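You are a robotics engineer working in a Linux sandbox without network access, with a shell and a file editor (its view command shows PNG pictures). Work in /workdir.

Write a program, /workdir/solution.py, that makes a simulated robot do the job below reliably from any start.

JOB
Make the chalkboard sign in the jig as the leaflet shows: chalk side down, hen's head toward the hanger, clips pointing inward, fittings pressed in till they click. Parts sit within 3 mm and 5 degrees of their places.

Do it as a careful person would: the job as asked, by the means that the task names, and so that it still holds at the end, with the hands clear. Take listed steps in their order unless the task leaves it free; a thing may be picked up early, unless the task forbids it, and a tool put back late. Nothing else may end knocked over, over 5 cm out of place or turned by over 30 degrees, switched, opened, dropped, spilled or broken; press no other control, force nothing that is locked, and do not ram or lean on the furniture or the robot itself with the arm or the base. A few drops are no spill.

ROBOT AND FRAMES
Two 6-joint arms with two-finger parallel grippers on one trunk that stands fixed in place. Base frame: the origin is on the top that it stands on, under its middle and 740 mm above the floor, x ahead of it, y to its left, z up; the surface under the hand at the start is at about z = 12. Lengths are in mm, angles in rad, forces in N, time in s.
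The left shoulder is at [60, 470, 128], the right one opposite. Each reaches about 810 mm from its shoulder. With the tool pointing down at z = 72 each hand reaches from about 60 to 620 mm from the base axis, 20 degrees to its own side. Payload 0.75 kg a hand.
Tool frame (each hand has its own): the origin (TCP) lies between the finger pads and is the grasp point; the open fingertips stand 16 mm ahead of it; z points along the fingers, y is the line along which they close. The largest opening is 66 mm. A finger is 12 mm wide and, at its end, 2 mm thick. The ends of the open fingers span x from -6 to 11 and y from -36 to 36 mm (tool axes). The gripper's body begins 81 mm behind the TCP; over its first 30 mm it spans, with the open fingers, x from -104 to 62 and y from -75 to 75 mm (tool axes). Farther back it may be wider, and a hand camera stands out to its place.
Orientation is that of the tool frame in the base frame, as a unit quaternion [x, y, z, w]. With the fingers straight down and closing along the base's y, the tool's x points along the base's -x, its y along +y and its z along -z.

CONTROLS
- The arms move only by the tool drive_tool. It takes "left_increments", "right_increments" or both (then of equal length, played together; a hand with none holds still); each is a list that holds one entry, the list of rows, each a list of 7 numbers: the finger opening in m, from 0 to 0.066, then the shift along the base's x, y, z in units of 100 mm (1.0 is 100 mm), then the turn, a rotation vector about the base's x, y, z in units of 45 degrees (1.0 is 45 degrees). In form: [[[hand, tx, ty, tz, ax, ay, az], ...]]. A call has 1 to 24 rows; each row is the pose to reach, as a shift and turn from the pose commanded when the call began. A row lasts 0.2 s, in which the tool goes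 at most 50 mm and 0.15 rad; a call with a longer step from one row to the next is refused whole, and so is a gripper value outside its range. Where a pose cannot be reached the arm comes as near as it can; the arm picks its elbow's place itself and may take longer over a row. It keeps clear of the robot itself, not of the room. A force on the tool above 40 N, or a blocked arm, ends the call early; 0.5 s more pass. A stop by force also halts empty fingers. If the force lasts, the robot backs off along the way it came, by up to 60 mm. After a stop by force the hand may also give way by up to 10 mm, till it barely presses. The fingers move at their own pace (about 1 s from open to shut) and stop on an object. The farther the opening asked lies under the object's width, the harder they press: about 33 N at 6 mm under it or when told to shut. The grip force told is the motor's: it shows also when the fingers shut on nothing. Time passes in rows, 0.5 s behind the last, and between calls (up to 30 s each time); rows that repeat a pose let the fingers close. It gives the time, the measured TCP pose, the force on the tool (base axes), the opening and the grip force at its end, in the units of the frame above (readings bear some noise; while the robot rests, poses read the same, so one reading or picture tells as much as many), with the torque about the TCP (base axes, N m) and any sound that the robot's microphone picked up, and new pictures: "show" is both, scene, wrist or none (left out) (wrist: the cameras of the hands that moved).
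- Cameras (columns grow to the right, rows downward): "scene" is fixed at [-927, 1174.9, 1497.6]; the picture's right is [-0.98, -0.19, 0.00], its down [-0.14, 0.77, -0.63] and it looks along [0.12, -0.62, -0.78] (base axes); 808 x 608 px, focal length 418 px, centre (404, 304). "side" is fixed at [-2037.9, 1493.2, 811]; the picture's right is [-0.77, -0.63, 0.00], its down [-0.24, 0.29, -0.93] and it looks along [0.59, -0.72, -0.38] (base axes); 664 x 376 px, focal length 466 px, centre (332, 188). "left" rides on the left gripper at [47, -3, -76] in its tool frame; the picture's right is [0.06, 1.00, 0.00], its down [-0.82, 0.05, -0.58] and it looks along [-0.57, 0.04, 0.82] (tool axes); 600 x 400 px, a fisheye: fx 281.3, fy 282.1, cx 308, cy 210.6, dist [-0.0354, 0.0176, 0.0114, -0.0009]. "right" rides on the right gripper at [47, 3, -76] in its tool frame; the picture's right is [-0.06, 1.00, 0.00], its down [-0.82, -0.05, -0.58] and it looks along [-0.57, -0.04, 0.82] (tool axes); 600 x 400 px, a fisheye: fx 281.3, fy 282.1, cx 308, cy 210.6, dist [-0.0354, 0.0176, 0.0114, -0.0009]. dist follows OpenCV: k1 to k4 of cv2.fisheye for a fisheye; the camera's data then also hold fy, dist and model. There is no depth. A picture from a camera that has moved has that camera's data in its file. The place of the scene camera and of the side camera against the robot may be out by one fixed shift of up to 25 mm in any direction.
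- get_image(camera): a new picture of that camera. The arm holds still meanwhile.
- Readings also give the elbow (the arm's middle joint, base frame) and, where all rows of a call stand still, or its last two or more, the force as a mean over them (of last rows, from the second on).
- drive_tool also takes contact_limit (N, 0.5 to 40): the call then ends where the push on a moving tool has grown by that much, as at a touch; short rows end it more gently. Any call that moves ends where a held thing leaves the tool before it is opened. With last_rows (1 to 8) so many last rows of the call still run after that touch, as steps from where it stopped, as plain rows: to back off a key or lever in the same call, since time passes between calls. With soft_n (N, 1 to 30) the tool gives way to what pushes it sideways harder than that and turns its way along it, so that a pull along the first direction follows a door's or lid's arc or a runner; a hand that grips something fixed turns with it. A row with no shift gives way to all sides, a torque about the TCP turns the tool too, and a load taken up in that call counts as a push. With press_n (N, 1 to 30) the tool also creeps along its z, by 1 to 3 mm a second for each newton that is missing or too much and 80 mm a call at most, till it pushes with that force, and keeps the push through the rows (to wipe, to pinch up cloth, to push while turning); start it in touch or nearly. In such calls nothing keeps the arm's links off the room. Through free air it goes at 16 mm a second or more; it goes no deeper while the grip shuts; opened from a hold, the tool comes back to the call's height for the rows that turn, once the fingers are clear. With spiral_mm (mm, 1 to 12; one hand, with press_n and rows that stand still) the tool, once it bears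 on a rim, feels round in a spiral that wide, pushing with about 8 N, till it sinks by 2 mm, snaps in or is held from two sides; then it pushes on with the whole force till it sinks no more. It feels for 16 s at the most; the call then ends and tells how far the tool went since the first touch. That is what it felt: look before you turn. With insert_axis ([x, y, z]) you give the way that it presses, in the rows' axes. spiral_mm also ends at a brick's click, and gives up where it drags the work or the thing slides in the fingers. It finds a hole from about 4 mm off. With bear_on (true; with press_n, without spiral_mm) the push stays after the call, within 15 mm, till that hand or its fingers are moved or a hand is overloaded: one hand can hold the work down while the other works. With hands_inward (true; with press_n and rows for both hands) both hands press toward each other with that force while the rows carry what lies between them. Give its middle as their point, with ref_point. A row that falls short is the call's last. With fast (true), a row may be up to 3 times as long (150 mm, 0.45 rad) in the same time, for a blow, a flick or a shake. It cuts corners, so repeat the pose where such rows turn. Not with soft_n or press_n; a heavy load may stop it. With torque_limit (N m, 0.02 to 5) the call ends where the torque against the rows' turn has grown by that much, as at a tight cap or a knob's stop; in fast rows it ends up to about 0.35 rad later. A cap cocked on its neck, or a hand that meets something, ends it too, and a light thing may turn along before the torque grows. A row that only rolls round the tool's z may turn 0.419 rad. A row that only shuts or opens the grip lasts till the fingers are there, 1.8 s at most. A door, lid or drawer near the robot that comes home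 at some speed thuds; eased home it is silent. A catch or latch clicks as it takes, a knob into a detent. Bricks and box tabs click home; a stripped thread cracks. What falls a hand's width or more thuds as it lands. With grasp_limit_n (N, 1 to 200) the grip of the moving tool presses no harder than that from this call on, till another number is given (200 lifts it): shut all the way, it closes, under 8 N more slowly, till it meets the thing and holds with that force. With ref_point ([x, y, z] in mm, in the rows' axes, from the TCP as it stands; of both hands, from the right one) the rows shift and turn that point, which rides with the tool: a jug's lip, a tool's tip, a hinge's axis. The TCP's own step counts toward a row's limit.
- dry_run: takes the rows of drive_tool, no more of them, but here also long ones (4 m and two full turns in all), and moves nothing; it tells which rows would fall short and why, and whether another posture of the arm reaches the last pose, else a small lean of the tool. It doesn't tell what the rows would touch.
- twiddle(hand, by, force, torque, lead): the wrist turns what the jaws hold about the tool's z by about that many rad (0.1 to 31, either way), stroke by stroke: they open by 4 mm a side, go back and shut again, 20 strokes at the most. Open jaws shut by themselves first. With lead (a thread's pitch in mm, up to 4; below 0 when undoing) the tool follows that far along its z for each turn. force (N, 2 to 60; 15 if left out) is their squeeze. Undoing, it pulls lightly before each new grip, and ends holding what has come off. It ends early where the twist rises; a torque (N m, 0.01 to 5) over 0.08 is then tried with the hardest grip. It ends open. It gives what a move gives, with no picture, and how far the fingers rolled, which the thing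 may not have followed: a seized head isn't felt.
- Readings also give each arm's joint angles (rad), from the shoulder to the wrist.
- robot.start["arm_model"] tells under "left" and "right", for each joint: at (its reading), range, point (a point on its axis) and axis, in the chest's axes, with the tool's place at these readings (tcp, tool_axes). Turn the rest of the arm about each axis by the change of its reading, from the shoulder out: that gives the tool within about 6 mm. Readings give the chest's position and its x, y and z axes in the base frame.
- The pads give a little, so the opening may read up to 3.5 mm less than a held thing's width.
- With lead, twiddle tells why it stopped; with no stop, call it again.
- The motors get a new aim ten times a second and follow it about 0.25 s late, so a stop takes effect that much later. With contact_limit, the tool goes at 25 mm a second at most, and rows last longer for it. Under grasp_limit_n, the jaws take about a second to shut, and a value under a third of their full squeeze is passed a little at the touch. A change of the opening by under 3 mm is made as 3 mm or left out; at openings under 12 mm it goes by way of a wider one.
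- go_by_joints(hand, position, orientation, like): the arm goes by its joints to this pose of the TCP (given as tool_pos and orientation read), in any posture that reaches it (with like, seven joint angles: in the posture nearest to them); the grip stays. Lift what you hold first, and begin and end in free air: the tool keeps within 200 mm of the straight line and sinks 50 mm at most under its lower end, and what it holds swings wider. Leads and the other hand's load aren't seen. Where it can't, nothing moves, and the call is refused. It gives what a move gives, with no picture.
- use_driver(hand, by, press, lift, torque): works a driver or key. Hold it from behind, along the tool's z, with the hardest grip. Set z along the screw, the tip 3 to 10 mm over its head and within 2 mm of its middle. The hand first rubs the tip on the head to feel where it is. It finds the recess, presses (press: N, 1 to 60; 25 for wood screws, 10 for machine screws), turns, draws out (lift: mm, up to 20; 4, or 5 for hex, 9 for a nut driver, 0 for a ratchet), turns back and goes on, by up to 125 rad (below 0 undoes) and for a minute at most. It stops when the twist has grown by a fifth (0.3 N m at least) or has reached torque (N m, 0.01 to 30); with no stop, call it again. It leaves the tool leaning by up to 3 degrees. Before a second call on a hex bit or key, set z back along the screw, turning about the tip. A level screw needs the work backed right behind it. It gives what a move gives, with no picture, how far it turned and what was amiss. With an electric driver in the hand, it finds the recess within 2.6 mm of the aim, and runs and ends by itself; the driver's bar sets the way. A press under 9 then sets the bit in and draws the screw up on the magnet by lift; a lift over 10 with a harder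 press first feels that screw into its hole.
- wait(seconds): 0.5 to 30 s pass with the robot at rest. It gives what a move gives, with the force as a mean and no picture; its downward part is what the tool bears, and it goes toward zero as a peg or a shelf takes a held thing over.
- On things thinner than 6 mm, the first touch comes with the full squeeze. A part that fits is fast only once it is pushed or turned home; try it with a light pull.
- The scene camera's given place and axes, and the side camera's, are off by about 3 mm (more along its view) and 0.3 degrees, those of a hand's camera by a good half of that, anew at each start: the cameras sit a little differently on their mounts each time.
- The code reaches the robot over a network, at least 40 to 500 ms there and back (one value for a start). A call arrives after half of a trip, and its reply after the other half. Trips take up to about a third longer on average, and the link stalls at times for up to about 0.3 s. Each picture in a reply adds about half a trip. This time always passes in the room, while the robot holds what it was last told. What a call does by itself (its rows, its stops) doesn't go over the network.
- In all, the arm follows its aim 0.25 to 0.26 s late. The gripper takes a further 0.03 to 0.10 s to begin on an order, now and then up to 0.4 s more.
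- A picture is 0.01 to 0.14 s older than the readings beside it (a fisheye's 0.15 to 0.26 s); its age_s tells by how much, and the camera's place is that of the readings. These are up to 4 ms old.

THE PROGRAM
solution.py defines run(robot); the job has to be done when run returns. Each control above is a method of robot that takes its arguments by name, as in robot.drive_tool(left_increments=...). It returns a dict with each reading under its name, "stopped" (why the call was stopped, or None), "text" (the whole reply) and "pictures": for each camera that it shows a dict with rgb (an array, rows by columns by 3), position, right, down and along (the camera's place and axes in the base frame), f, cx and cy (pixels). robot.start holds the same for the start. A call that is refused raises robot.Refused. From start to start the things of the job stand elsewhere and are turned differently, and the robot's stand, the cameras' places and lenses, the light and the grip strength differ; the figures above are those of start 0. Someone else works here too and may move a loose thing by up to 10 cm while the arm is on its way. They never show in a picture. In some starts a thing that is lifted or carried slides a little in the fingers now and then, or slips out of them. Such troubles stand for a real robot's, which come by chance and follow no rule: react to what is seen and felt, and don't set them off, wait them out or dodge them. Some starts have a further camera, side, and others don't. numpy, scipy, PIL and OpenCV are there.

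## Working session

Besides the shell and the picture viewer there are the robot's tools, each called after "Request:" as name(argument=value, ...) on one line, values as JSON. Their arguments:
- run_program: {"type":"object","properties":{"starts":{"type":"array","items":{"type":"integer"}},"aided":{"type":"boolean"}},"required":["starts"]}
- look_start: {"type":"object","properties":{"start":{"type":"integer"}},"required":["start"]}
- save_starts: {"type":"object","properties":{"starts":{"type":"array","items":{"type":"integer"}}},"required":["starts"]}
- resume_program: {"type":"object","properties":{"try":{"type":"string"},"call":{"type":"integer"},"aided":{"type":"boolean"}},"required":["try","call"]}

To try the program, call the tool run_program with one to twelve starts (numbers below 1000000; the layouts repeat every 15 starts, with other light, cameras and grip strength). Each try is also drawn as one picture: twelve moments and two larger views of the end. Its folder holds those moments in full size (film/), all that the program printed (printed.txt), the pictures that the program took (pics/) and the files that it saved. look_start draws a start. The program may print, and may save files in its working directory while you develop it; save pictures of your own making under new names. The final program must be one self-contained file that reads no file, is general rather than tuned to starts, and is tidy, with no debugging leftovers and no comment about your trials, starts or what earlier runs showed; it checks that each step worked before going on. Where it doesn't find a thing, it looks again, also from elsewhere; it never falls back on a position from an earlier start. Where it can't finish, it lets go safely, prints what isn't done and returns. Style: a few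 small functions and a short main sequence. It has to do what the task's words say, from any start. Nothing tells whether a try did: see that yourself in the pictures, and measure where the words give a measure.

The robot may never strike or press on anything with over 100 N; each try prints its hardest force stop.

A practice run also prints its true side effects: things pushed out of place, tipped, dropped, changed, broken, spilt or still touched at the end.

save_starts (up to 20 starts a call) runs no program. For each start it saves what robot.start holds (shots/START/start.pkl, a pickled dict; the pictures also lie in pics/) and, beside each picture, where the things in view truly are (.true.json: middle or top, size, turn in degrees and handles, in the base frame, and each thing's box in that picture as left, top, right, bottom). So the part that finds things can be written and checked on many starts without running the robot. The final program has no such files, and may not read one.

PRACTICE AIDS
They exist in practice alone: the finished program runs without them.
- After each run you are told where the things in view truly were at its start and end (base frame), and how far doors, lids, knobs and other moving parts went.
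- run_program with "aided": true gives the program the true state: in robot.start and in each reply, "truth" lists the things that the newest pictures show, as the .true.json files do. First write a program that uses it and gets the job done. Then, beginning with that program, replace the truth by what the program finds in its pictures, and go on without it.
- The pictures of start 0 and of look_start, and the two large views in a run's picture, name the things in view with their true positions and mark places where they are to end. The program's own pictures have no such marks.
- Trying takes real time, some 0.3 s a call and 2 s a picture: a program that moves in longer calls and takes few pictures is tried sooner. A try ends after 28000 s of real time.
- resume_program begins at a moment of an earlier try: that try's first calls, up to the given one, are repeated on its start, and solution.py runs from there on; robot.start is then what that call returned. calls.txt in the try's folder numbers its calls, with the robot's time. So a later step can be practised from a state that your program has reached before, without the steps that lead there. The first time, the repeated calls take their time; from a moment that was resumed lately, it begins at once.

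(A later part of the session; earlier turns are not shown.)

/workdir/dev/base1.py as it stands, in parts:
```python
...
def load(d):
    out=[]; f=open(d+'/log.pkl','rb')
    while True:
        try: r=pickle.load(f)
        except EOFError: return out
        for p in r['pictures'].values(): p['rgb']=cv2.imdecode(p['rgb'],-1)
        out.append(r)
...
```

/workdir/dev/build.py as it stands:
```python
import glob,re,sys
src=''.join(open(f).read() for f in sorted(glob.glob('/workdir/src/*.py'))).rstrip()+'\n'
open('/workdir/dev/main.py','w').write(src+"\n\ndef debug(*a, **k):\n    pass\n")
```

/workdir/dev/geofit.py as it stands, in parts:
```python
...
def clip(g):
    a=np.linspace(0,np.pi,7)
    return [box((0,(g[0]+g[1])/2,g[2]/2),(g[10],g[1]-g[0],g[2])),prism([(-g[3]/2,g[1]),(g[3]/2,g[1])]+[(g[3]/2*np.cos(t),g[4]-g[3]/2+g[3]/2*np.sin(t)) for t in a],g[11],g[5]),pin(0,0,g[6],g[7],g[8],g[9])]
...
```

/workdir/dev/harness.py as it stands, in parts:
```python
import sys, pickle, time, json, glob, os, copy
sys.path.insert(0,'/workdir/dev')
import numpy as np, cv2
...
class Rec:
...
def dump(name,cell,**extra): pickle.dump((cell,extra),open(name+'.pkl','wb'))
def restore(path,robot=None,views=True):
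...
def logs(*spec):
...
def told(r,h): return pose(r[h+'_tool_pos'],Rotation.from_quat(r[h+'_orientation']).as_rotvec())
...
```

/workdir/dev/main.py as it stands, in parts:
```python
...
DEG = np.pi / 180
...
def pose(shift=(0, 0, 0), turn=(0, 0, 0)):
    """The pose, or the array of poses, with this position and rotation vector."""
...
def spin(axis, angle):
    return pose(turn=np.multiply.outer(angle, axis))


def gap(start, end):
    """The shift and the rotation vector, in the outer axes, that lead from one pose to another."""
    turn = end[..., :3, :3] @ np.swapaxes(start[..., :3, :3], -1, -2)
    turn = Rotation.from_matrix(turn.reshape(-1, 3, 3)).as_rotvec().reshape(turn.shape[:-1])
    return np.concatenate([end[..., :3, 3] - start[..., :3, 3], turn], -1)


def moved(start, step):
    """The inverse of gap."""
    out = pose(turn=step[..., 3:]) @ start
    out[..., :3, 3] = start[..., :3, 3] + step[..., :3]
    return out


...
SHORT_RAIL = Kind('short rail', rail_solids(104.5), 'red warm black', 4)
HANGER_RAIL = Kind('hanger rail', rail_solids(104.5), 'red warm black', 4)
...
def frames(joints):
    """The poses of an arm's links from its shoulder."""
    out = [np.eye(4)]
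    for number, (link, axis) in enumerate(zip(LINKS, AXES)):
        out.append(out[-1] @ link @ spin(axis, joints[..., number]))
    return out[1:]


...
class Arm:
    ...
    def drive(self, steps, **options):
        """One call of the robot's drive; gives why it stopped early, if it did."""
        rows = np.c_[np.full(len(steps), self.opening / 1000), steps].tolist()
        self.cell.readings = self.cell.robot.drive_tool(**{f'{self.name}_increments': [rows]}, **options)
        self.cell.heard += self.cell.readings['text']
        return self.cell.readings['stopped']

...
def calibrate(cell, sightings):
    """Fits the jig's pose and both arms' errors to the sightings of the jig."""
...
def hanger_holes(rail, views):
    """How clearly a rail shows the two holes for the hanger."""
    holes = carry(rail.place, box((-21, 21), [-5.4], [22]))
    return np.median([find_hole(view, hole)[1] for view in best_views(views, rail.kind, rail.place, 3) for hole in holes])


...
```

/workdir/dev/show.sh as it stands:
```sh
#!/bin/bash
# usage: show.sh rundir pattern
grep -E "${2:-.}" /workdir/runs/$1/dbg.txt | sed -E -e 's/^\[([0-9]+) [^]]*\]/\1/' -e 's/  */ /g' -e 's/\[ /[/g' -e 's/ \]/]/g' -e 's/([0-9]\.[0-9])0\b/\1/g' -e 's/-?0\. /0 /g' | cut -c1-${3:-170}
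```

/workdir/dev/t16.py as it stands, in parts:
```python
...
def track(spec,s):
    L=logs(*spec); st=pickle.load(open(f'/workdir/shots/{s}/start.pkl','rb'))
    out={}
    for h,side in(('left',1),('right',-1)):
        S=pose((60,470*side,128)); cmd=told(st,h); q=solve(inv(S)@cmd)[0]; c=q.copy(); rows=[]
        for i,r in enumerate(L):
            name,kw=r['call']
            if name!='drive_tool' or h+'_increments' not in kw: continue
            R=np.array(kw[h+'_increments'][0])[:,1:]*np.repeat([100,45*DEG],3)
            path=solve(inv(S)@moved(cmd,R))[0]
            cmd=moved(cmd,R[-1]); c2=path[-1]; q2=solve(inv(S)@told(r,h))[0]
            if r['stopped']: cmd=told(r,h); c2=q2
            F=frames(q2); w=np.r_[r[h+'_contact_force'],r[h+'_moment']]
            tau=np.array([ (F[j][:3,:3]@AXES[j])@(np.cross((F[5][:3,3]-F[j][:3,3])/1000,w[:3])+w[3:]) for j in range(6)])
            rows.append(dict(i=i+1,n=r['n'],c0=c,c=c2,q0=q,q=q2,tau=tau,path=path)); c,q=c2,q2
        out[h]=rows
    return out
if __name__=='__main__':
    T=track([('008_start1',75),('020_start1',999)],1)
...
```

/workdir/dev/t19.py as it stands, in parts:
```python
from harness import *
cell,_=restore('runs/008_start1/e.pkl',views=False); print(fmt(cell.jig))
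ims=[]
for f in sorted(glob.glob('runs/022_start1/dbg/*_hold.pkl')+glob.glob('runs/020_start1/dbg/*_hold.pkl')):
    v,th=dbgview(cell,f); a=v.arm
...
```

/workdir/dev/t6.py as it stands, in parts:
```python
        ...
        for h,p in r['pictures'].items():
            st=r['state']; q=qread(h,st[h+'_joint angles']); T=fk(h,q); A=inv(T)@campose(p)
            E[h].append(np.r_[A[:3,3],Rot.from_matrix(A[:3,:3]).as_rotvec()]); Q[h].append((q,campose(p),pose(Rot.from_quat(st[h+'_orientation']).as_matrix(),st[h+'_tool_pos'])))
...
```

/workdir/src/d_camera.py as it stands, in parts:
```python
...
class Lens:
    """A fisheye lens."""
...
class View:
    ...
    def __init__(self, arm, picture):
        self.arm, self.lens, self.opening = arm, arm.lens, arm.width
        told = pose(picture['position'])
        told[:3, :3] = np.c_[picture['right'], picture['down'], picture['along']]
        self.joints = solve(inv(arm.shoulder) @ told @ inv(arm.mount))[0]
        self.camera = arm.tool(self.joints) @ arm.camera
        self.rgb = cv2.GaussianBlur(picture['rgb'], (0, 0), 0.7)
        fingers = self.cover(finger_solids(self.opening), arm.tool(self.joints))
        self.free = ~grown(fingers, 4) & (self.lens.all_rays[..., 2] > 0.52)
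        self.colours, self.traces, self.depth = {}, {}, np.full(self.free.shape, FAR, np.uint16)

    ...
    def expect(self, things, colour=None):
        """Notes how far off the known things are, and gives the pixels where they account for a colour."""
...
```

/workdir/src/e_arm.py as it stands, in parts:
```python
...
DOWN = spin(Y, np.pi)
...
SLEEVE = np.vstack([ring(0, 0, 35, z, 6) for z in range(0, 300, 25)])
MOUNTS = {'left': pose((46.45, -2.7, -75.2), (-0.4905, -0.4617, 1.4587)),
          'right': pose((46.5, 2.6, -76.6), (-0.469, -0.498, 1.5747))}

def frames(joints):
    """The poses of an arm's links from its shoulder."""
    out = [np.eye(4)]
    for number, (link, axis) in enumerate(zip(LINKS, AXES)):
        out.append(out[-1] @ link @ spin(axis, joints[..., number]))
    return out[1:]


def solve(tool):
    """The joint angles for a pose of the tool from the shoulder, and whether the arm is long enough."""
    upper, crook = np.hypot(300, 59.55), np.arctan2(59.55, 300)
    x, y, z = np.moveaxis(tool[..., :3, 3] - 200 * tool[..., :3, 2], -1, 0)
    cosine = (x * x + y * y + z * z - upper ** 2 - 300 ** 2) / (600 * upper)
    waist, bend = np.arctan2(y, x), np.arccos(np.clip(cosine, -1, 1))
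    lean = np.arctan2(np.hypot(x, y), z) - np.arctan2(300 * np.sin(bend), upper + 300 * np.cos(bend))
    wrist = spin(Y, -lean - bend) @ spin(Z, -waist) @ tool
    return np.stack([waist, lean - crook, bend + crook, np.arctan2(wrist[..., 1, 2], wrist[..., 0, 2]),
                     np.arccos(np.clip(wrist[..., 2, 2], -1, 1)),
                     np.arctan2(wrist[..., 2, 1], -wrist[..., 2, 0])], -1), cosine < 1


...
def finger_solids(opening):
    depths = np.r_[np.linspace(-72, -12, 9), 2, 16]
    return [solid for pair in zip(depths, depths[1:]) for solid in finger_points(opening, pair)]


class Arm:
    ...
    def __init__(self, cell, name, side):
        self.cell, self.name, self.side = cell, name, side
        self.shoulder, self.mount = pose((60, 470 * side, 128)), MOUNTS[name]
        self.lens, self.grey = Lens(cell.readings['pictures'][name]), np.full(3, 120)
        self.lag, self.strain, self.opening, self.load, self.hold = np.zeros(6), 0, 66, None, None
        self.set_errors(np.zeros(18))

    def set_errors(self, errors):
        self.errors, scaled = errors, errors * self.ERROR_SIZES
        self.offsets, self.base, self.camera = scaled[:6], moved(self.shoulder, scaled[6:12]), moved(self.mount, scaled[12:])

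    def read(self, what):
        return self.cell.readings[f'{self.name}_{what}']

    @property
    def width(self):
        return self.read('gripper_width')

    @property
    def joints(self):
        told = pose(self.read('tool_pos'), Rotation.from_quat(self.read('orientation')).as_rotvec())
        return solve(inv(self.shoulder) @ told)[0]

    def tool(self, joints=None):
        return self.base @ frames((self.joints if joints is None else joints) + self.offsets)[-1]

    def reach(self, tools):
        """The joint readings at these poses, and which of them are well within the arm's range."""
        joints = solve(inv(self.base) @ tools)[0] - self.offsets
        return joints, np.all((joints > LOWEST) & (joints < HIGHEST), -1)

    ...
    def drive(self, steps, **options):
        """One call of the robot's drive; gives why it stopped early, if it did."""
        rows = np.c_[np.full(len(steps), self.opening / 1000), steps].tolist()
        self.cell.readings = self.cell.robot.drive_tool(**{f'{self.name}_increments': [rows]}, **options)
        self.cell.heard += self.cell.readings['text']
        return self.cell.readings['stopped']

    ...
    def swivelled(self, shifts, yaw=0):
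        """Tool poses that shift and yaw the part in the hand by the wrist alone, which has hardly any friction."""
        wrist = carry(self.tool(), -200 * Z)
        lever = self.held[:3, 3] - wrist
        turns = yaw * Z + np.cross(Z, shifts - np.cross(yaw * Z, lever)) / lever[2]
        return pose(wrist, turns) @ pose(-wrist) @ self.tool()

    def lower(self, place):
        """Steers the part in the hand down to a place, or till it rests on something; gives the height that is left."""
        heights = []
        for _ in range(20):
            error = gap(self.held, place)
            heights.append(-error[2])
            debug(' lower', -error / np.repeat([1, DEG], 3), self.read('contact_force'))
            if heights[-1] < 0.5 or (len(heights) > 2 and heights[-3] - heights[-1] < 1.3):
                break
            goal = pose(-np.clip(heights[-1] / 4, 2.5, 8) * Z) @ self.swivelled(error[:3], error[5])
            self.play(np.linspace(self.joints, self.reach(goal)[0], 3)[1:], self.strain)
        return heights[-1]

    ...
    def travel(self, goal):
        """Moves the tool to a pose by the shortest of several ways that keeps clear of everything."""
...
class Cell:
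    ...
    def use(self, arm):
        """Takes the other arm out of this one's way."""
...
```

View /workdir/v/a.png

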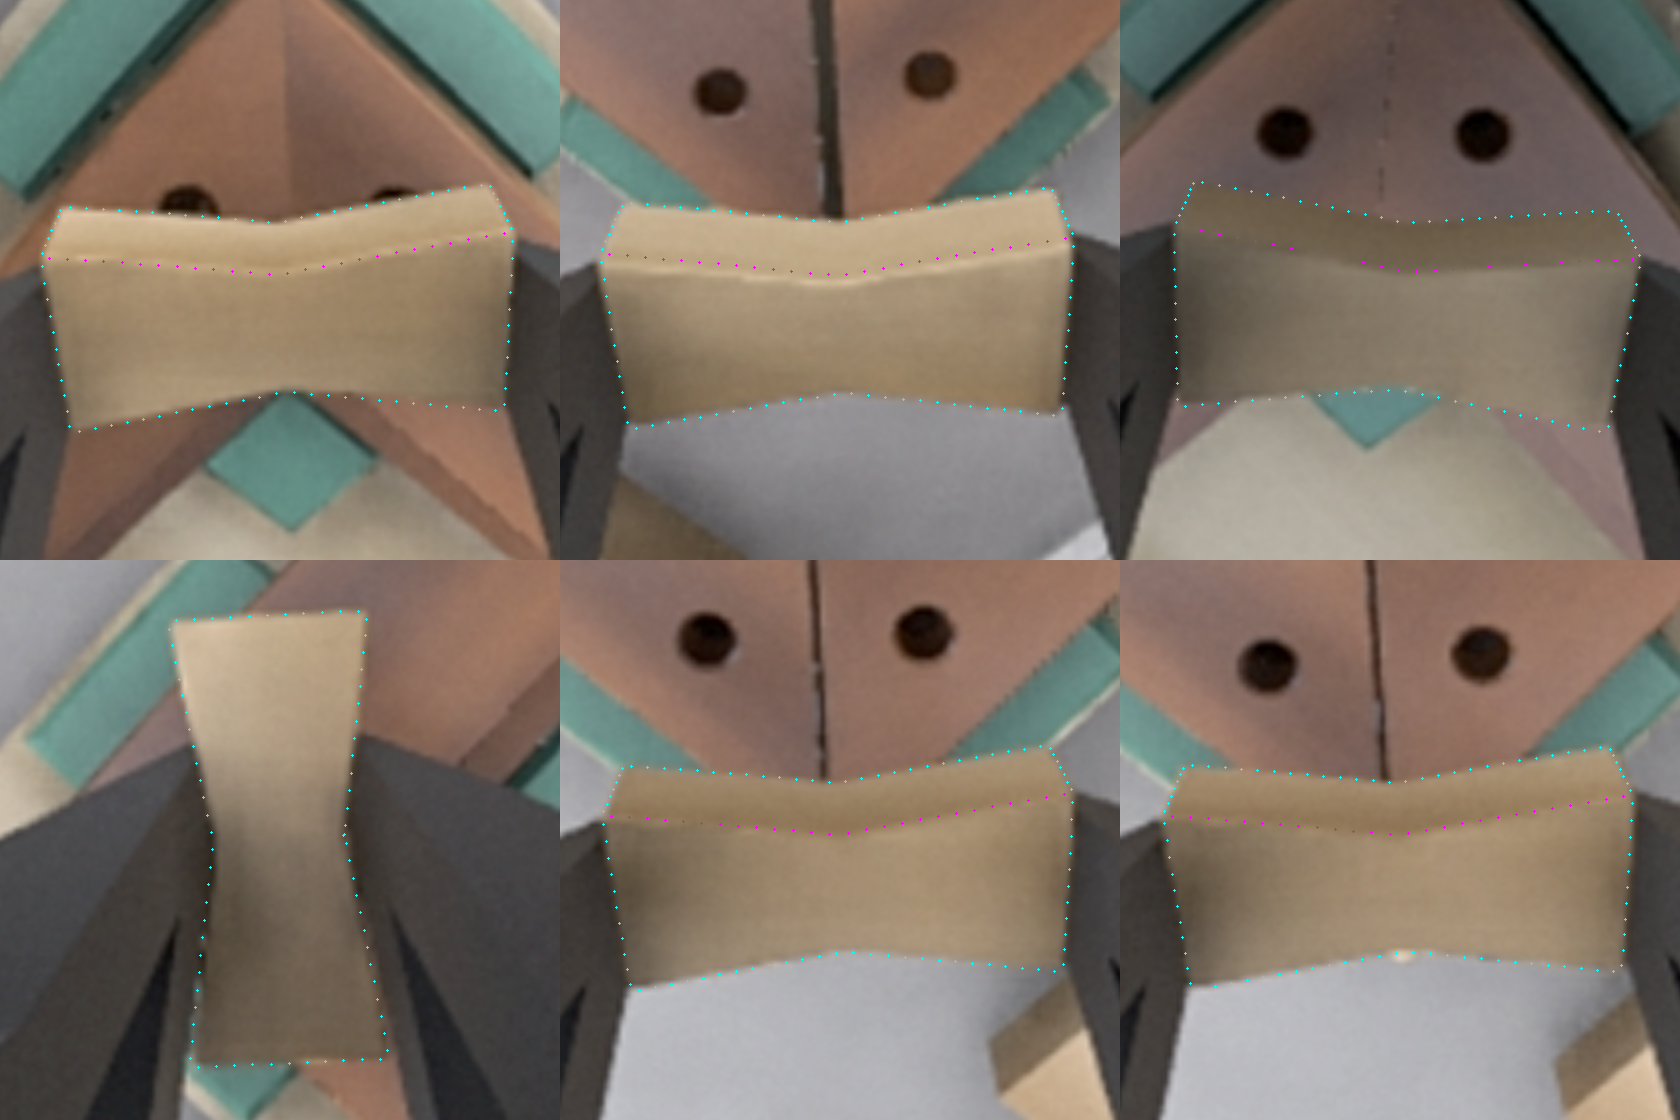

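```bash
cd /workdir && cat > dev/t20.py <<'E'
from harness import *
cell,_=restore('runs/008_start1/e.pkl',views=False)
for run in '022_start1','020_start1':
  L={r['n']:r for r in logs((run,999))}
  for f in sorted(glob.glob(f'runs/{run}/dbg/*.pkl')):
    name,errors,grey,st,things=pickle.load(open(f,'rb')); a=cell.arms[name=='right']; n=st['n']
    T0=told(L[n-1],name); T1=a.shoulder@frames(st['joints'])[-1]; R=np.array(L[n-1]['call'][1][name+'_increments'][0])[:,1:]*np.repeat([100,45],3)
    print(n,name,gap(T0,T1)/np.repeat([1,DEG],3),'last step',(R[-1]-R[max(-3,-len(R))]).round(1),len(R))
print(L[n].keys(),L[n]['text'])
E
python3 dev/t20.py
```

```text
4 left [-0.07  0.21 -0.18  0.09  0.02 -0.02] last step [-4.7  7.1 -5.   0.1 -0.2  5.7] 5
11 left [ 0.08 -0.43  0.14  0.07 -0.02 -0.04] last step [ 2.2 -6.  -1.1 -0.  -0.  -5.7] 8
30 left [ 0.6   0.1   0.05  0.05 -0.05  0.02] last step [-1.8 24.5 -1.8  0.8  0.5 -0.3] 16
41 left [ 0.26 -0.14 -0.21  0.    0.    0.03] last step [ -1.4   0.9 -28.    0.4   0.1   0.2] 15
62 left [ 0.67  0.08 -0.   -0.04  0.    0.02] last step [-3.2 24.1 -1.6  1.   0.4  0.2] 12
73 left [ 0.17 -0.01 -0.19 -0.02  0.   -0.09] last step [0. 0. 0. 0. 0. 0.] 2
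93 left [ 0.48  0.3  -0.21 -0.04 -0.06 -0.09] last step [ -1.9   0.4 -29.8   1.2   0.8   0.5] 23
104 left [-0.28  0.04 -0.55  0.07 -0.14 -0.05] last step [  1.   -4.8 -25.3  -0.    0.1  -0. ] 5
121 right [ 0.16 -0.16 -0.12  0.09 -0.03  0.07] last step [  7.3   4.3 -23.    0.2   1.4  -3.2] 11
123 right [-0.02 -0.76 -0.25  0.   -0.01  0.01] last step [ -1.6  -0.  -26.8  -0.4   0.2  -0.1] 22
125 right [ 0.18 -0.85 -0.21  0.04 -0.02 -0.01] last step [  6.3   0.2 -24.7   0.   -0.    0.2] 23
134 right [ 0.39 -0.78 -0.26 -0.03 -0.06  0.07] last step [  5.7  11.  -22.7   0.    0.    0. ] 3
147 right [ 0.17 -0.79 -0.06  0.06  0.01  0.12] last step [-3.2 -5.  12.2 -0.3  0.2  0.4] 3
161 right [ 0.24 -1.11 -0.24 -0.07  0.05  0.13] last step [-3.5 -5.2 12.2  0.  -0.2  0. ] 3
4 left [ 0.23  0.06 -0.19  0.02  0.08  0.03] last step [-4.7  7.1 -5.   0.1 -0.1  5.7] 5
11 left [ 0.25 -0.32  0.1   0.06 -0.04  0.04] last step [ 2.1 -6.  -1.  -0.  -0.  -5.7] 8
37 left [ 0.29 -0.12  0.05  0.03 -0.02 -0.2 ] last step [-1.2 26.  -1.3  0.8  0.5 -0.3] 15
47 left [ 0.44  0.24 -0.32 -0.07 -0.06 -0.04] last step [ -1.4   0.9 -28.    0.4   0.1   0.2] 15
69 left [ 0.23 -0.02 -0.29 -0.02 -0.03 -0.04] last step [-3.9 24.5 -1.5  0.9  0.1  0.2] 12
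80 left [ 0.18  0.03 -0.12  0.02  0.05 -0.07] last step [0. 0. 0. 0. 0. 0.] 2
96 left [ 0.49  0.48 -0.26 -0.   -0.04 -0.05] last step [ -1.9   0.4 -29.6   1.1   0.8   0.5] 23
105 left [ 0.26 -0.32 -0.45 -0.02 -0.05  0.03] last step [  1.   -4.7 -25.3  -0.    0.1  -0. ] 5
136 right [ 0.14 -0.27  0.02  0.   -0.02  0.06] last step [  7.3   4.3 -22.9   0.2   1.4  -3.2] 11
138 right [ 0.32 -0.89 -0.12  0.1  -0.    0.09] last step [ -1.6  -0.  -26.8  -0.4   0.2  -0.1] 22
140 right [ 0.29 -0.64  0.06 -0.03 -0.03  0.06] last step [  6.3   0.6 -24.8   0.1  -0.1  -0. ] 23
147 right [ 0.37 -0.58 -0.21  0.01 -0.06  0.09] last step [  6.4  11.8 -22.    0.   -0.    0. ] 20
166 right [ 0.28 -0.43 -0.01 -0.01  0.01  0.04] last step [  3.1  -0.4 -24.9  -0.2  -0.    0. ] 5
168 right [ 0.49 -1.19  0.01  0.06 -0.01  0.06] last step [ 0.8  5.1  4.7 -3.7 -1.8  3.8] 9
170 right [ 0.29 -0.56 -0.29  0.05 -0.09  0.11] last step [ 0.3 -1.1 -0.8  1.2  1.1  4.6] 7
180 right [ 0.22 -0.7  -0.32 -0.06 -0.06  0.05] last step [  1.5   1.6 -25.4   0.    0.   -0. ] 23
198 right [ 0.33 -0.58 -0.23  0.07  0.07  0.01] last step [-24.    2.2  -0.5  -0.6   1.8   4.5] 11
200 right [ 0.01 -0.12 -0.02 -0.07  0.02  0.07] last step [-1.7 -3.7  0.6  1.6 -1.9  4.8] 14
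204 left [ 0.23  0.11 -0.03  0.03 -0.07  0.06] last step [-21.  -10.9  -9.4  -0.    0.   -3.4] 3
213 left [ 0.15  0.03 -0.26  0.13 -0.03 -0.09] last step [16.6 19.8  0.9  0.2 -0.1 -2.3] 14
228 right [ 0.38 -1.12 -0.06 -0.05 -0.06 -0.07] last step [0. 0. 0. 0. 0. 0.] 2
230 right [-0.02 -0.17  0.11  0.03 -0.11 -0.03] last step [  8.2 -14.8   4.8   2.6  -5.1  -1.2] 13
232 right [ 0.62 -0.95 -0.21 -0.05 -0.02  0.  ] last step [ -1.2  -1.4 -27.1  -0.3   0.1   0.2] 13
240 right [ 0.82 -0.94 -0.08  0.02  0.01 -0.  ] last step [-19.4  17.1  -0.3   0.   -0.3   4.4] 18
dict_keys(['stopped', 'text', 'taken', 'call', 'n']) taken
```

```bash
cd /workdir && cat > dev/t20.py <<'E'
from harness import *
for s in (1,2,3,5,7):
  cell,_=restore(f'runs/008_start{s}/e.pkl',views=False)
  L={r['n']:r for r in logs((f'008_start{s}',999))}
  for a in cell.arms:
    P=[(told(L[v.n-1],a.name),a.shoulder@frames(v.joints)[-1]) for v in cell.views if v.arm is a]
    if s==1:
      for run in '022_start1','020_start1':
        K={r['n']:r for r in logs((run,999))}
        for f in sorted(glob.glob(f'runs/{run}/dbg/*.pkl')):
            name,errors,grey,st,things=pickle.load(open(f,'rb'))
            if name==a.name: P.append((told(K[st['n']-1],name),a.shoulder@frames(st['joints'])[-1]))
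    T0,T1=map(np.array,zip(*P)); G=gap(T0,T1)
    A=np.concatenate([np.tile(np.eye(3),(len(G),1,1)),T0[:,:3,:3]],2).reshape(-1,6)
    c=np.linalg.lstsq(A,G[:,:3].ravel(),rcond=0.02)[0]; e=np.linalg.lstsq(A,G[:,3:].ravel()/DEG,rcond=0.02)[0]
    print(s,a.name,len(G),c,'res',(A@c-G[:,:3].ravel()).reshape(-1,3).std(0),'rot',e,(A@e-G[:,3:].ravel()/DEG).std().round(2))
E
python3 dev/t20.py; cat runs/022_start1/pics/$(ls runs/022_start1/pics | grep json | tail -1) | head -c 700
```

```text
1 left 34 [ 0.32 -0.12 -0.78 -0.04 -0.1  -0.68] res [0.18 0.19 0.17] rot [ 0.02 -0.01  0.03 -0.01  0.03  0.05] 0.05
1 right 36 [ 0.23 -0.66  0.56 -0.09  0.2   0.64] res [0.15 0.16 0.15] rot [ 0.01 -0.02  0.    0.    0.01 -0.04] 0.05
2 left 16 [-0.11 -0.46 -0.91  0.45 -0.15 -0.57] res [0.13 0.13 0.14] rot [-0.03 -0.13 -0.11 -0.02  0.04 -0.  ] 0.05
2 right 16 [-0.52 -0.08  0.42 -0.04  0.16  0.51] res [0.11 0.14 0.18] rot [-0.04 -0.14 -0.07  0.01  0.01 -0.05] 0.04
3 left 16 [-0.35  0.13 -0.91  0.   -0.09 -0.84] res [0.15 0.11 0.12] rot [ 0.07 -0.02  0.07  0.01  0.03  0.08] 0.05
3 right 16 [-0.31  0.62  0.46 -0.06  0.2   0.59] res [0.13 0.16 0.17] rot [ 0.06 -0.01  0.01 -0.01  0.01 -0.05] 0.04
5 left 16 [ 0.37 -0.51 -0.99  0.03 -0.14 -0.74] res [0.15 0.17 0.16] rot [-0.07  0.02  0.02  0.01  0.04  0.09] 0.04
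5 right 16 [-0.07 -0.9   0.66 -0.06  0.15  0.65] res [0.11 0.14 0.17] rot [-0.07 -0.01  0.01 -0.01  0.03  0.02] 0.04
7 left 16 [ 0.15  0.26 -0.87 -0.04 -0.21 -0.95] res [0.18 0.11 0.14] rot [-0.01 -0.03 -0.01  0.01  0.02  0.08] 0.04
7 right 16 [ 0.57  0.01  0.68 -0.04  0.17  0.77] res [0.16 0.14 0.25] rot [-0.01 -0.03 -0.09 -0.    0.   -0.06] 0.04
{"position": [296.6, -64.0, 160.8], "right": [0.693, -0.7207, 0.0169], "down": [-0.5881, -0.5517, 0.5913], "along": [-0.4169, -0.4197, -0.8062], "f": 281.3, "cx": 308.0, "cy": 210.6, "fy": 282.1, "dist": [-0.0354, 0.0176, 0.0114, -0.0009], "model": "fisheye", "age_s": 0.184}
```

```bash
cd /workdir && python3 - <<'E'
p='src/e_arm.py'; s=open(p).read()
a=s.index("MOUNTS = {"); b=s.index("\n\ndef frames")
s=s[:a]+s[b:]
s=s.replace("""        self.shoulder, self.mount = pose((60, 470 * side, 128)), MOUNTS[name]
        self.lens, self.grey = Lens(cell.readings['pictures'][name]), np.full(3, 120)
""","""        picture = cell.readings['pictures'][name]
        camera = pose(picture['position'])
        camera[:3, :3] = np.c_[picture['right'], picture['down'], picture['along']]
        self.shoulder, self.mount = pose((60, 470 * side, 128)), inv(self.told) @ camera
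        self.lens, self.grey = Lens(picture), np.full(3, 120)
""")
s=s.replace("""    @property
    def joints(self):
        told = pose(self.read('tool_pos'), Rotation.from_quat(self.read('orientation')).as_rotvec())
        return solve(inv(self.shoulder) @ told)[0]
""","""    @property
    def told(self):
        return pose(self.read('tool_pos'), Rotation.from_quat(self.read('orientation')).as_rotvec())

    @property
    def joints(self):
        return solve(inv(self.shoulder) @ self.told)[0]
""")
open(p,'w').write(s)
p='src/d_camera.py'; s=open(p).read()
s=s.replace("""        self.arm, self.lens, self.opening = arm, arm.lens, arm.width
        told = pose(picture['position'])
        told[:3, :3] = np.c_[picture['right'], picture['down'], picture['along']]
        self.joints = solve(inv(arm.shoulder) @ told @ inv(arm.mount))[0]
        self.camera = arm.tool(self.joints) @ arm.camera
""","""        self.arm, self.lens, self.opening, self.joints = arm, arm.lens, arm.width, arm.joints
        self.camera = arm.tool() @ arm.camera
""").replace("finger_solids(self.opening), arm.tool(self.joints))","finger_solids(self.opening), arm.tool())")
open(p,'w').write(s)
E
python3 dev/build.py; cat > dev/t21.py <<'E'
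from harness import *
def go(s):
    cell,x=restore(f'runs/008_start{s}/e.pkl'); M.debug=lambda *a:print(s,*map(fmt,a[:4]))
    L={r['n']:r for r in logs((f'008_start{s}',999))}; J=cell.jig
    for v in cell.views: v.joints=solve(inv(v.arm.shoulder)@told(L[v.n-1],v.arm.name))[0]
    S=[x for x in map(sight_jig,cell.views) if x]
    calibrate(cell,S); calibrate(cell,S)
    for t in cell.things[3:]: t.place=cell.jig@inv(J)@t.place
    S=[t for t in cell.things if t.kind is SHORT_RAIL]
    for v in cell.views: v.expect(cell.things)
    h=[hanger_holes(t,cell.views) for t in S]; print(s,h); S[np.argmax(h)].kind=HANGER_RAIL
    dump(f'runs/008_start{s}/f',cell)
from multiprocessing import Pool
Pool(2).map(go,(1,2,3,4,5,6,7,8,9,11,12,14),1)
E
python3 dev/t21.py; cat > solution.py <<'E'
import sys; sys.path.insert(0,'/workdir/dev')
from harness import *
def run(robot):
    r=Rec(robot); D=r.debug; cell,_=restore('/workdir/runs/008_start1/f.pkl',r,views=False)
    for arm,T in (cell.arms[0],pose((351,-84,70),-Y*0)@spin(X,-35*DEG)@DOWN),(cell.arms[0],pose((265,30,70))@DOWN):
        cell.use(arm).travel(T); arm.hold=pose(18*Z)
        def step(tag,goal,rows=2):
            q0=np.array(arm.read('joint angles')); T0=arm.held; qc=arm.reach(goal)[0]; s=gap(frames(arm.joints)[-1],frames(qc)[-1]); dq=qc-arm.joints
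            arm.drive(np.tile(s/np.repeat([100,45*DEG],3),(rows,1)))
            D(tag,np.int32(np.rint(dq*1000))[:5],np.int32(np.rint((arm.read('joint angles')-q0)[[0,1,3,4,5]]*1000)),gap(T0,arm.held)[:3].round(1),np.int32(arm.read('contact_force')))
        for i in range(3): step('z',pose(-4*Z)@arm.tool())
        for y in .5,.5,.5,.5,-.5,-.5,-1,-1,-1,1,-1,1,-1,2,-2,4,-4: step('y%.1f'%y,arm.swivelled(y*Y))
        for y in .5,.5,-1,-1,1,-1,2: step('x%.1f'%y,arm.swivelled(y*X))
        for i in range(6): step('z',pose(-2.5*Z)@arm.tool())
E
```

```text
(no output)
```

```bash
cd /workdir && ls runs/008_start*/f.pkl | wc -l; python3 -u dev/t21.py | awk 'NR%3!=1' | sort -n | cut -c1-100 | head -40
```

```text
12
1 [np.float32(0.015187025), np.float32(0.114556074)]
1 calibrate 19 0.48 [350.37  32.3    0.01]
2 [np.float32(0.4775443), np.float32(0.010634184)]
2 calibrate 20 0.61 [350.73  33.4    0.01]
3 [np.float32(0.6693343), np.float32(0.015455484)]
3 calibrate 20 0.46 [303.06  28.4   -0.  ]
4 [np.float32(0.594728), np.float32(0.016260624)]
4 calibrate 21 0.54 [351.77  25.03  -0.01]
5 [np.float32(0.017931461), np.float32(0.6827425)]
5 calibrate 20 0.53 [347.35  30.17  -0.  ]
6 [np.float32(0.027884245), np.float32(0.039843082)]
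6 calibrate 22 0.58 [354.27 125.34  -0.01]
7 [np.float32(0.021680593), np.float32(0.7204983)]
7 calibrate 22 0.66 [348.77  29.68   0.  ]
8 [np.float32(0.018449783), np.float32(0.39670324)]
8 calibrate 21 0.65 [301.14 183.7    0.01]
9 [np.float32(0.019100666), np.float32(0.045539856)]
9 calibrate 21 0.55 [351.02  29.24  -0.  ]
11 [np.float32(0.2168808), np.float32(0.0075805187)]
11 calibrate 20 0.58 [347.58  31.35   0.  ]
12 [np.float32(0.37313843), np.float32(0.027846575)]
12 calibrate 21 0.62 [350.11  32.56   0.  ]
14 [np.float32(0.06105876), np.float32(0.015175581)]
14 calibrate 20 0.59 [309.12  26.04  -0.  ]
```

Request:
resume_program(try="008_start1", call=75)

```text
start 1: the program ran to its end; ended at 231 s after 69 calls; force stops 0; side effects: none; picture: runs/023_start1/film.png
truly, at the start (base frame, mm): long rail middle [172.0, 251.0, 11.0], turned 88.0 degrees; short rail middle [257.0, 324.0, 11.0], turned -102.0 degrees; long rail middle [401.0, 362.0, 11.0], turned -92.0 degrees; hanger rail middle [481.0, 297.0, 11.0], turned 94.0 degrees; hen chalkboard middle [475.0, -285.0, 78.0], turned -90.0 degrees; bow tie joiner middle [429.0, -226.0, 11.0], turned -67.0 degrees; bow tie joiner middle [433.0, -449.0, 11.0], turned 129.0 degrees; bow tie joiner middle [184.0, -20.0, 11.0], turned -64.0 degrees; bow tie joiner middle [599.0, -338.0, 11.0], turned -136.0 degrees; retaining clip middle [276.0, -463.0, 7.0], turned -176.0 degrees; retaining clip middle [108.0, -235.0, 7.0], turned 66.0 degrees; retaining clip middle [631.0, -239.0, 7.0], turned -141.0 degrees; retaining clip middle [109.0, -174.0, 7.0], turned 100.0 degrees; picture hanger middle [420.0, -304.0, 13.0], turned -16.0 degrees; orange pumpkin slat middle [305.0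, -513.0, 78.0], turned 0.0 degrees; cream pumpkin slat middle [305.0, -554.0, 78.0], turned 0.0 degrees
truly, at the end (base frame, mm): long rail middle [172.0, 251.0, 11.0], turned 88.0 degrees; short rail middle [257.0, 324.0, 11.0], turned -102.0 degrees; long rail middle [401.0, 362.0, 11.0], turned -92.0 degrees; hanger rail middle [481.0, 297.0, 11.0], turned 94.0 degrees; hen chalkboard middle [475.0, -285.0, 78.0], turned -90.0 degrees; bow tie joiner middle [429.0, -226.0, 11.0], turned -67.0 degrees; bow tie joiner middle [433.0, -449.0, 11.0], turned 129.0 degrees; bow tie joiner middle [184.0, -20.0, 11.0], turned -64.0 degrees; bow tie joiner middle [599.0, -338.0, 11.0], turned -136.0 degrees; retaining clip middle [276.0, -463.0, 7.0], turned -176.0 degrees; retaining clip middle [108.0, -235.0, 7.0], turned 66.0 degrees; retaining clip middle [631.0, -239.0, 7.0], turned -141.0 degrees; retaining clip middle [109.0, -174.0, 7.0], turned 100.0 degrees; picture hanger middle [420.0, -304.0, 13.0], turned -16.0 degrees; orange pumpkin slat middle [305.0, -513.0, 78.0], turned 0.0 degrees; cream pumpkin slat middle [305.0, -554.0, 78.0], turned 0.0 degrees
```

```bash
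cd /workdir && dev/show.sh 023_start1 | cut -d' ' -f2-
```

```text
z [0 5 6 -4 -9] [0 4 0 0 -4] [0.5 0.1 -2.] [0 0 4]
z [0 5 6 -4 -9] [0 5 6 3 -10] [0.3 0 -4.6] [1 -1 3]
z [0 5 5 -4 -9] [0 7 3 4 -7] [-0.4 -0.1 -4.4] [1 0 3]
y0.5 [0 0 0 3 2] [0 0 2 0 0] [-0.1 0.1 -0.4] [0 -1 3]
y0.5 [0 0 0 3 2] [0 0 2 2 -4] [0.2 0.3 -1.2] [0 1 2]
y0.5 [0 0 0 3 2] [0 0 0 0 0] [0 0.1 -0.3] [-1 2 3]
y0.5 [0 0 0 3 2] [0 3 1 -9 0] [0.7 0.6 -1.6] [-3 4 1]
y-0.5 [0 0 0 -3 -2] [0 0 -1 2 0] [-0.4 -0.1 -0.4] [-3 3 1]
y-0.5 [0 0 0 -3 -2] [0 0 0 1 0] [0 0.3 -0.3] [-2 3 1]
y-1.0 [0 0 0 -5 -4] [0 0 0 9 -3] [-0.7 -1.5 0.8] [1 -3 3]
y-1.0 [0 0 0 -6 -4] [0 0 1 0 0] [0 0.1 -0.2] [0 0 2]
y-1.0 [0 0 0 -5 -4] [0 0 0 9 -4] [-0.3 -1.2 0.6] [1 0 1]
y1.0 [0 0 0 6 4] [0 2 0 0 -1] [0.2 0.1 -0.4] [2 -2 2]
y-1.0 [0 0 0 -6 -4] [0 0 2 -4 0] [0.3 0.2 -0.4] [-1 2 0]
y1.0 [0 0 0 6 4] [0 0 0 0 0] [0 0.1 -0.1] [0 2 0]
y-1.0 [0 0 0 -6 -4] [0 0 0 0 0] [0 0 -0.2] [-4 7 0]
y2.0 [0 0 0 11 8] [0 0 2 -1 0] [-0.5 0.9 -1.4] [0 -2 1]
y-2.0 [0 0 0 -11 -8] [0 0 0 5 0] [-0.6 -0.5 0.2] [-5 8 0]
y4.0 [0 0 0 22 15] [0 0 0 -16 7] [0.7 2.5 -1.4] [-1 2 0]
y-4.0 [0 0 0 -22 -15] [0 0 0 14 -2] [-1.4 -1.7 0.9] [-2 3 1]
x0.5 [0 0 0 2 -2] [0 0 0 0 0] [0.1 -0.1 -0.] [-5 7 0]
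x0.5 [0 0 0 2 -2] [0 2 0 0 -16] [2.5 -1.7 1.4] [3 -4 2]
x-1.0 [0 0 0 -5 3] [0 0 0 0 5] [-0.9 0.5 -0.8] [0 2 0]
x-1.0 [0 0 0 -5 3] [0 0 0 2 0] [-0.1 0 -0.1] [0 2 0]
x1.0 [0 0 0 5 -3] [0 0 0 0 0] [0 0 -0.1] [-1 1 0]
x-1.0 [0 0 0 -5 3] [0 0 0 0 0] [0 0 0.] [-2 4 0]
x2.0 [0 0 0 9 -7] [0 0 0 0 0] [0 0 0.] [0 0 0]
z [0 3 3 -3 -6] [0 0 0 2 -1] [0.3 -0.5 0.2] [0 1 1]
z [0 3 3 -3 -6] [0 0 0 1 -7] [0.6 -0.9 0.4] [-1 2 2]
z [0 3 3 -3 -6] [0 3 2 4 -7] [0.5 -0.7 -1.4] [1 0 4]
z [0 3 3 -3 -6] [0 6 0 0 -4] [0 0.2 -3.7] [-1 1 3]
z [0 3 3 -3 -5] [0 3 1 5 -5] [-0.1 -0.7 -2.] [0 -1 2]
z [0 3 3 -3 -5] [0 2 4 4 -7] [0.1 0.2 -1.3] [0 0 5]
z [0 4 7 0 -11] [2 0 12 -2 -9] [-1. 1.8 -3.6] [5 -11 -1]
z [0 4 6 0 -11] [0 -2 4 0 -11] [0.7 -0.9 -0.8] [4 -9 0]
z [0 4 6 0 -11] [0 0 12 0 -12] [-0.3 0.7 -2.9] [3 -7 0]
y0.5 [0 0 0 1 2] [0 0 0 0 0] [0 0.1 -0.1] [4 -7 0]
y0.5 [0 0 0 1 2] [0 0 3 0 -1] [-0.7 0.6 -0.9] [3 -9 0]
y0.5 [0 0 0 1 2] [0 0 2 -2 0] [0.1 0.5 -0.2] [4 -9 0]
y0.5 [0 0 0 1 2] [0 -2 0 0 0] [0.2 0.3 0.] [4 -9 -1]
y-0.5 [0 0 0 -1 -2] [0 0 2 0 0] [0 0.1 0.] [4 -8 0]
y-0.5 [0 0 0 -1 -2] [0 0 0 0 0] [-0.1 0.1 0.1] [3 -5 -2]
y-1.0 [0 0 0 -2 -4] [0 0 0 0 0] [0 0 0.2] [0 0 -2]
y-1.0 [0 0 0 -2 -4] [0 0 0 0 0] [0.1 -0.2 0.1] [2 -4 -1]
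y-1.0 [0 0 0 -2 -4] [0 -2 0 0 -2] [-0.2 -0.3 0.1] [0 1 -1]
y1.0 [0 0 0 2 4] [0 0 0 0 0] [0 -0.1 0.2] [1 -2 -1]
y-1.0 [0 0 0 -2 -4] [0 0 0 0 0] [0 -0.1 0.1] [0 -1 -1]
y1.0 [0 0 0 2 4] [0 0 0 0 0] [0 -0.1 0.1] [0 -1 -1]
y-1.0 [0 0 0 -2 -4] [0 0 -2 0 0] [0.2 -0.3 0.3] [-2 5 -2]
y2.0 [0 0 0 4 8] [0 0 0 0 0] [0 -0.1 0.1] [2 -5 0]
y-2.0 [0 0 0 -4 -8] [0 0 0 0 0] [0 -0.1 0.1] [0 0 -1]
y4.0 [0 0 0 8 17] [0 0 0 -3 3] [0.1 1.1 0.1] [2 -4 -2]
y-4.0 [0 0 0 -8 -17] [0 0 0 5 -3] [-0.7 -1.2 0.1] [1 -1 0]
x0.5 [0 0 0 2 -1] [0 0 0 0 -2] [0 -0.1 0.1] [0 1 0]
x0.5 [0 0 0 2 -1] [0 -1 0 0 0] [0 -0.1 0.2] [-1 2 -1]
x-1.0 [0 0 0 -4 2] [0 0 -2 0 0] [0.1 -0.1 0.1] [2 -3 0]
x-1.0 [0 0 0 -4 2] [0 0 0 4 0] [-0.5 -0.2 0.] [0 0 -2]
x1.0 [0 0 0 4 -2] [0 0 0 -2 0] [0.2 0.2 0.2] [0 0 -1]
x-1.0 [0 0 0 -4 2] [0 0 0 3 0] [-0.6 -0.3 0.1] [-1 0 -1]
x2.0 [0 0 0 9 -4] [0 0 0 -1 2] [0.2 0 0.1] [0 0 0]
z [0 3 4 0 -7] [0 0 0 -2 -5] [0.8 -1.2 0.2] [0 -1 2]
z [0 3 4 0 -7] [0 0 6 -2 -14] [0.8 -0.9 -1.4] [2 -4 2]
z [0 3 4 0 -7] [0 0 1 0 -4] [0.1 -0.3 -0.7] [1 -4 2]
z [0 3 4 0 -7] [0 0 4 0 -7] [0.2 -0.6 -0.9] [0 -3 3]
z [0 3 4 0 -7] [0 0 8 0 -9] [-0.4 0.7 -2.4] [0 -1 2]
z [0 3 4 0 -7] [0 1 0 0 -7] [0.4 -0.5 -0.9] [0 -2 2]
```

```bash
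cd /workdir/dev && cat > t22.py <<'E'
from harness import *
def data(runs,h):
    S=pose((60,470*(1 if h=='left' else -1),128)); out=[]
    for run in runs:
        prev=None
        for r in logs((run,9999)):
            name,kw=r['call']
            if name!='drive_tool': continue
            if prev and h+'_increments' in kw:
                R=np.array(kw[h+'_increments'][0])[:,1:]*np.repeat([100,45*DEG],3); T=told(prev,h)
                path=solve(inv(S)@moved(T,R))[0]-solve(inv(S)@T)[0]
                dq=(np.array(r[h+'_joint angles'])-prev[h+'_joint angles'])[[0,1,3,4,5,6]]*[1,1,1,-1,1,1]
                free=max(r[h+'_contact_force'][2],prev[h+'_contact_force'][2])<5.5
                out.append((path*1e3,dq*1e3,free and abs(path).max()<0.08,(solve(inv(S)@told(r,h))[0]-solve(inv(S)@T)[0])*1e3))
            prev=r
    return out
def fitw(D):
    W=np.arange(0,16,.5)[:,None]*np.ones(6); f=np.zeros_like(W); E=[]
    for path,dq,use,dq2 in D:
        f0=f.copy()
        for s in np.diff(np.vstack([np.zeros(6),path]),axis=0): f=np.clip(f+s,-W,W)
        dq[5]=dq2[5]
        if use: E.append(path[-1]-(f-f0)-dq)
    E=np.abs(np.array(E)).mean(0); return W[E.argmin(0),0],E.min(0),E[0]
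if __name__=='__main__':
  for runs in [x.split(',') for x in sys.argv[1:]]:
    for h in 'left','right':
        D=data(runs,h); n=sum(d[2] for d in D)
        if n>10: print(runs,h,n,*fitw(D))
E
python3 t22.py 020_start1 021_start1 022_start1 023_start1 009_start0
```

```text
['020_start1'] left 105 [15.5 15.5  4.   2.   2.5  1.5] [5.01 1.8  3.3  1.15 3.11 3.22] [7.99 7.87 4.5  1.49 3.36 3.43]
['020_start1'] right 44 [ 2.5 14.   8.5 15.5  2.   1. ] [0.82 1.51 3.66 6.94 3.5  2.57] [1.46 7.57 6.84 9.31 4.37 2.74]
['021_start1'] right 89 [ 0.5 14.   5.5  0.5  5.   1.5] [0.09 0.37 1.6  0.13 1.46 0.36] [0.09 1.85 2.14 0.14 1.65 0.36]
['022_start1'] left 80 [15.5 15.5  3.5  3.   1.   2.5] [4.51 2.44 3.92 1.63 4.1  2.46] [6.33 5.58 4.24 2.31 4.2  3.25]
['022_start1'] right 22 [ 2.5 11.5  7.5 11.   1.   3. ] [0.6  2.02 2.31 2.65 3.06 2.74] [0.99 4.1  4.92 4.18 3.16 3.48]
['023_start1'] left 66 [ 0.5 15.   0.5  4.   6.5  3. ] [0.03 0.43 1.12 1.24 1.46 1.63] [0.03 0.87 1.12 2.96 3.72 2.34]Traceback (most recent call last):
  File "/workdir/dev/t22.py", line 28, in <module>
    D=data(runs,h); n=sum(d[2] for d in D)
  File "/workdir/dev/t22.py", line 6, in data
    for r in logs((run,9999)):
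             ~~~~^^^^^^^^^^^^
  File "/workdir/dev/harness.py", line 94, in logs
    h=open(f'/workdir/runs/{f}/log.pkl','rb')
FileNotFoundError: [Errno 2] No such file or directory: '/workdir/runs/009_start0/log.pkl'
```

```bash
cd /workdir && cat > solution.py <<'E'
import sys; sys.path.insert(0,'/workdir/dev')
from harness import *
def run(robot):
    r=Rec(robot); D=r.debug; cell,_=restore('/workdir/runs/008_start1/f.pkl',r,views=False); U=np.repeat([100,45*DEG],3); rng=np.random.default_rng(0)
    for arm,T in (cell.arms[0],pose((351,-84,70))@spin(X,-35*DEG)@DOWN),(cell.arms[0],pose((265,140,70))@DOWN),(cell.arms[1],pose((434,-84,70),Z*.785)@DOWN):
        cell.use(arm).travel(T); arm.hold=pose(18*Z); q=arm.joints; F=frames(q)[-1]; H=arm.held
        up=gap(F,pose(30*Z)@frames(q+np.array([10,0,0,15,0,10])/1000)[-1]); at=np.zeros(6)
        for shares in (.5,1,1,.75,.5,.35,.2,.1,0,0),(1,1,.5,0):
            A=[];B=[]
            for i in range(7):
                o=np.r_[rng.uniform(-2,2,2),0,0,0,0]
                arm.drive((o-at+np.outer(shares,up))/U); at=o; A.append(gap(H,arm.held)[:3]-o[:3]); P=arm.held
                d=np.r_[0,0,-6,0,0,0]; arm.drive(np.outer((.25,.5,.75,1),d)/U); at=at+d; B.append(gap(P,arm.held)[:3])
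            D(arm.name,len(shares),'approach',np.mean(A,0),np.std(A,0),'down',np.mean(B,0),np.std(B,0))
E
```

```text
(no output)
```

Request:
resume_program(try="008_start1", call=75)

```text
start 1: the program ran to its end; ended at 320 s after 89 calls; force stops 0; side effects: none; picture: runs/024_start1/film.png
truly, at the start (base frame, mm): long rail middle [172.0, 251.0, 11.0], turned 88.0 degrees; short rail middle [257.0, 324.0, 11.0], turned -102.0 degrees; long rail middle [401.0, 362.0, 11.0], turned -92.0 degrees; hanger rail middle [481.0, 297.0, 11.0], turned 94.0 degrees; hen chalkboard middle [475.0, -285.0, 78.0], turned -90.0 degrees; bow tie joiner middle [429.0, -226.0, 11.0], turned -67.0 degrees; bow tie joiner middle [433.0, -449.0, 11.0], turned 129.0 degrees; bow tie joiner middle [184.0, -20.0, 11.0], turned -64.0 degrees; bow tie joiner middle [599.0, -338.0, 11.0], turned -136.0 degrees; retaining clip middle [276.0, -463.0, 7.0], turned -176.0 degrees; retaining clip middle [108.0, -235.0, 7.0], turned 66.0 degrees; retaining clip middle [631.0, -239.0, 7.0], turned -141.0 degrees; retaining clip middle [109.0, -174.0, 7.0], turned 100.0 degrees; picture hanger middle [420.0, -304.0, 13.0], turned -16.0 degrees; orange pumpkin slat middle [305.0, -513.0, 78.0], turned 0.0 degrees; cream pumpkin slat middle [305.0, -554.0, 78.0], turned 0.0 degrees
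truly, at the end (base frame, mm): long rail middle [172.0, 251.0, 11.0], turned 88.0 degrees; short rail middle [257.0, 324.0, 11.0], turned -102.0 degrees; long rail middle [401.0, 362.0, 11.0], turned -92.0 degrees; hanger rail middle [481.0, 297.0, 11.0], turned 94.0 degrees; hen chalkboard middle [475.0, -285.0, 78.0], turned -90.0 degrees; bow tie joiner middle [429.0, -226.0, 11.0], turned -67.0 degrees; bow tie joiner middle [433.0, -449.0, 11.0], turned 129.0 degrees; bow tie joiner middle [184.0, -20.0, 11.0], turned -64.0 degrees; bow tie joiner middle [599.0, -338.0, 11.0], turned -136.0 degrees; retaining clip middle [276.0, -463.0, 7.0], turned -176.0 degrees; retaining clip middle [108.0, -235.0, 7.0], turned 66.0 degrees; retaining clip middle [631.0, -239.0, 7.0], turned -141.0 degrees; retaining clip middle [109.0, -174.0, 7.0], turned 100.0 degrees; picture hanger middle [420.0, -304.0, 13.0], turned -16.0 degrees; leaflet middle [634.0, 30.0, 133.0], turned -90.0 degrees; gift crate middle [210.0, 765.0, 23.0], turned -90.0 degrees
```

```bash
cd /workdir && cat runs/024_start1/dbg.txt
```

```text
[16 26s/1] left 10 approach [ 1.16 -0.02 -3.33] [0.51 0.49 2.26] down [-0.21 -0.28 -4.06] [0.21 0.25 1.63]
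[30 41s/1] left 4 approach [ 1.04 -0.37 -3.6 ] [0.57 0.89 2.07] down [-0.42 -0.22 -3.46] [0.59 0.49 1.42]
[45 63s/1] left 10 approach [0.81 0.8  9.03] [0.26 0.46 0.49] down [-0.06 -0.35 -5.91] [0.33 0.61 0.65]
[59 75s/1] left 4 approach [1.2  1.06 9.09] [0.37 0.66 0.58] down [-0.67 -0.53 -5.65] [0.42 0.5  0.7 ]
[75 95s/1] right 10 approach [-2.5  0.8 -3.5] [0.51 0.22 1.94] down [ 0.23 -0.09 -4.2 ] [0.42 0.42 0.76]
[89 108s/1] right 4 approach [-2.72  0.66 -5.02] [0.69 1.13 3.  ] down [ 0.39 -0.16 -4.03] [0.44 0.72 1.8 ]
```

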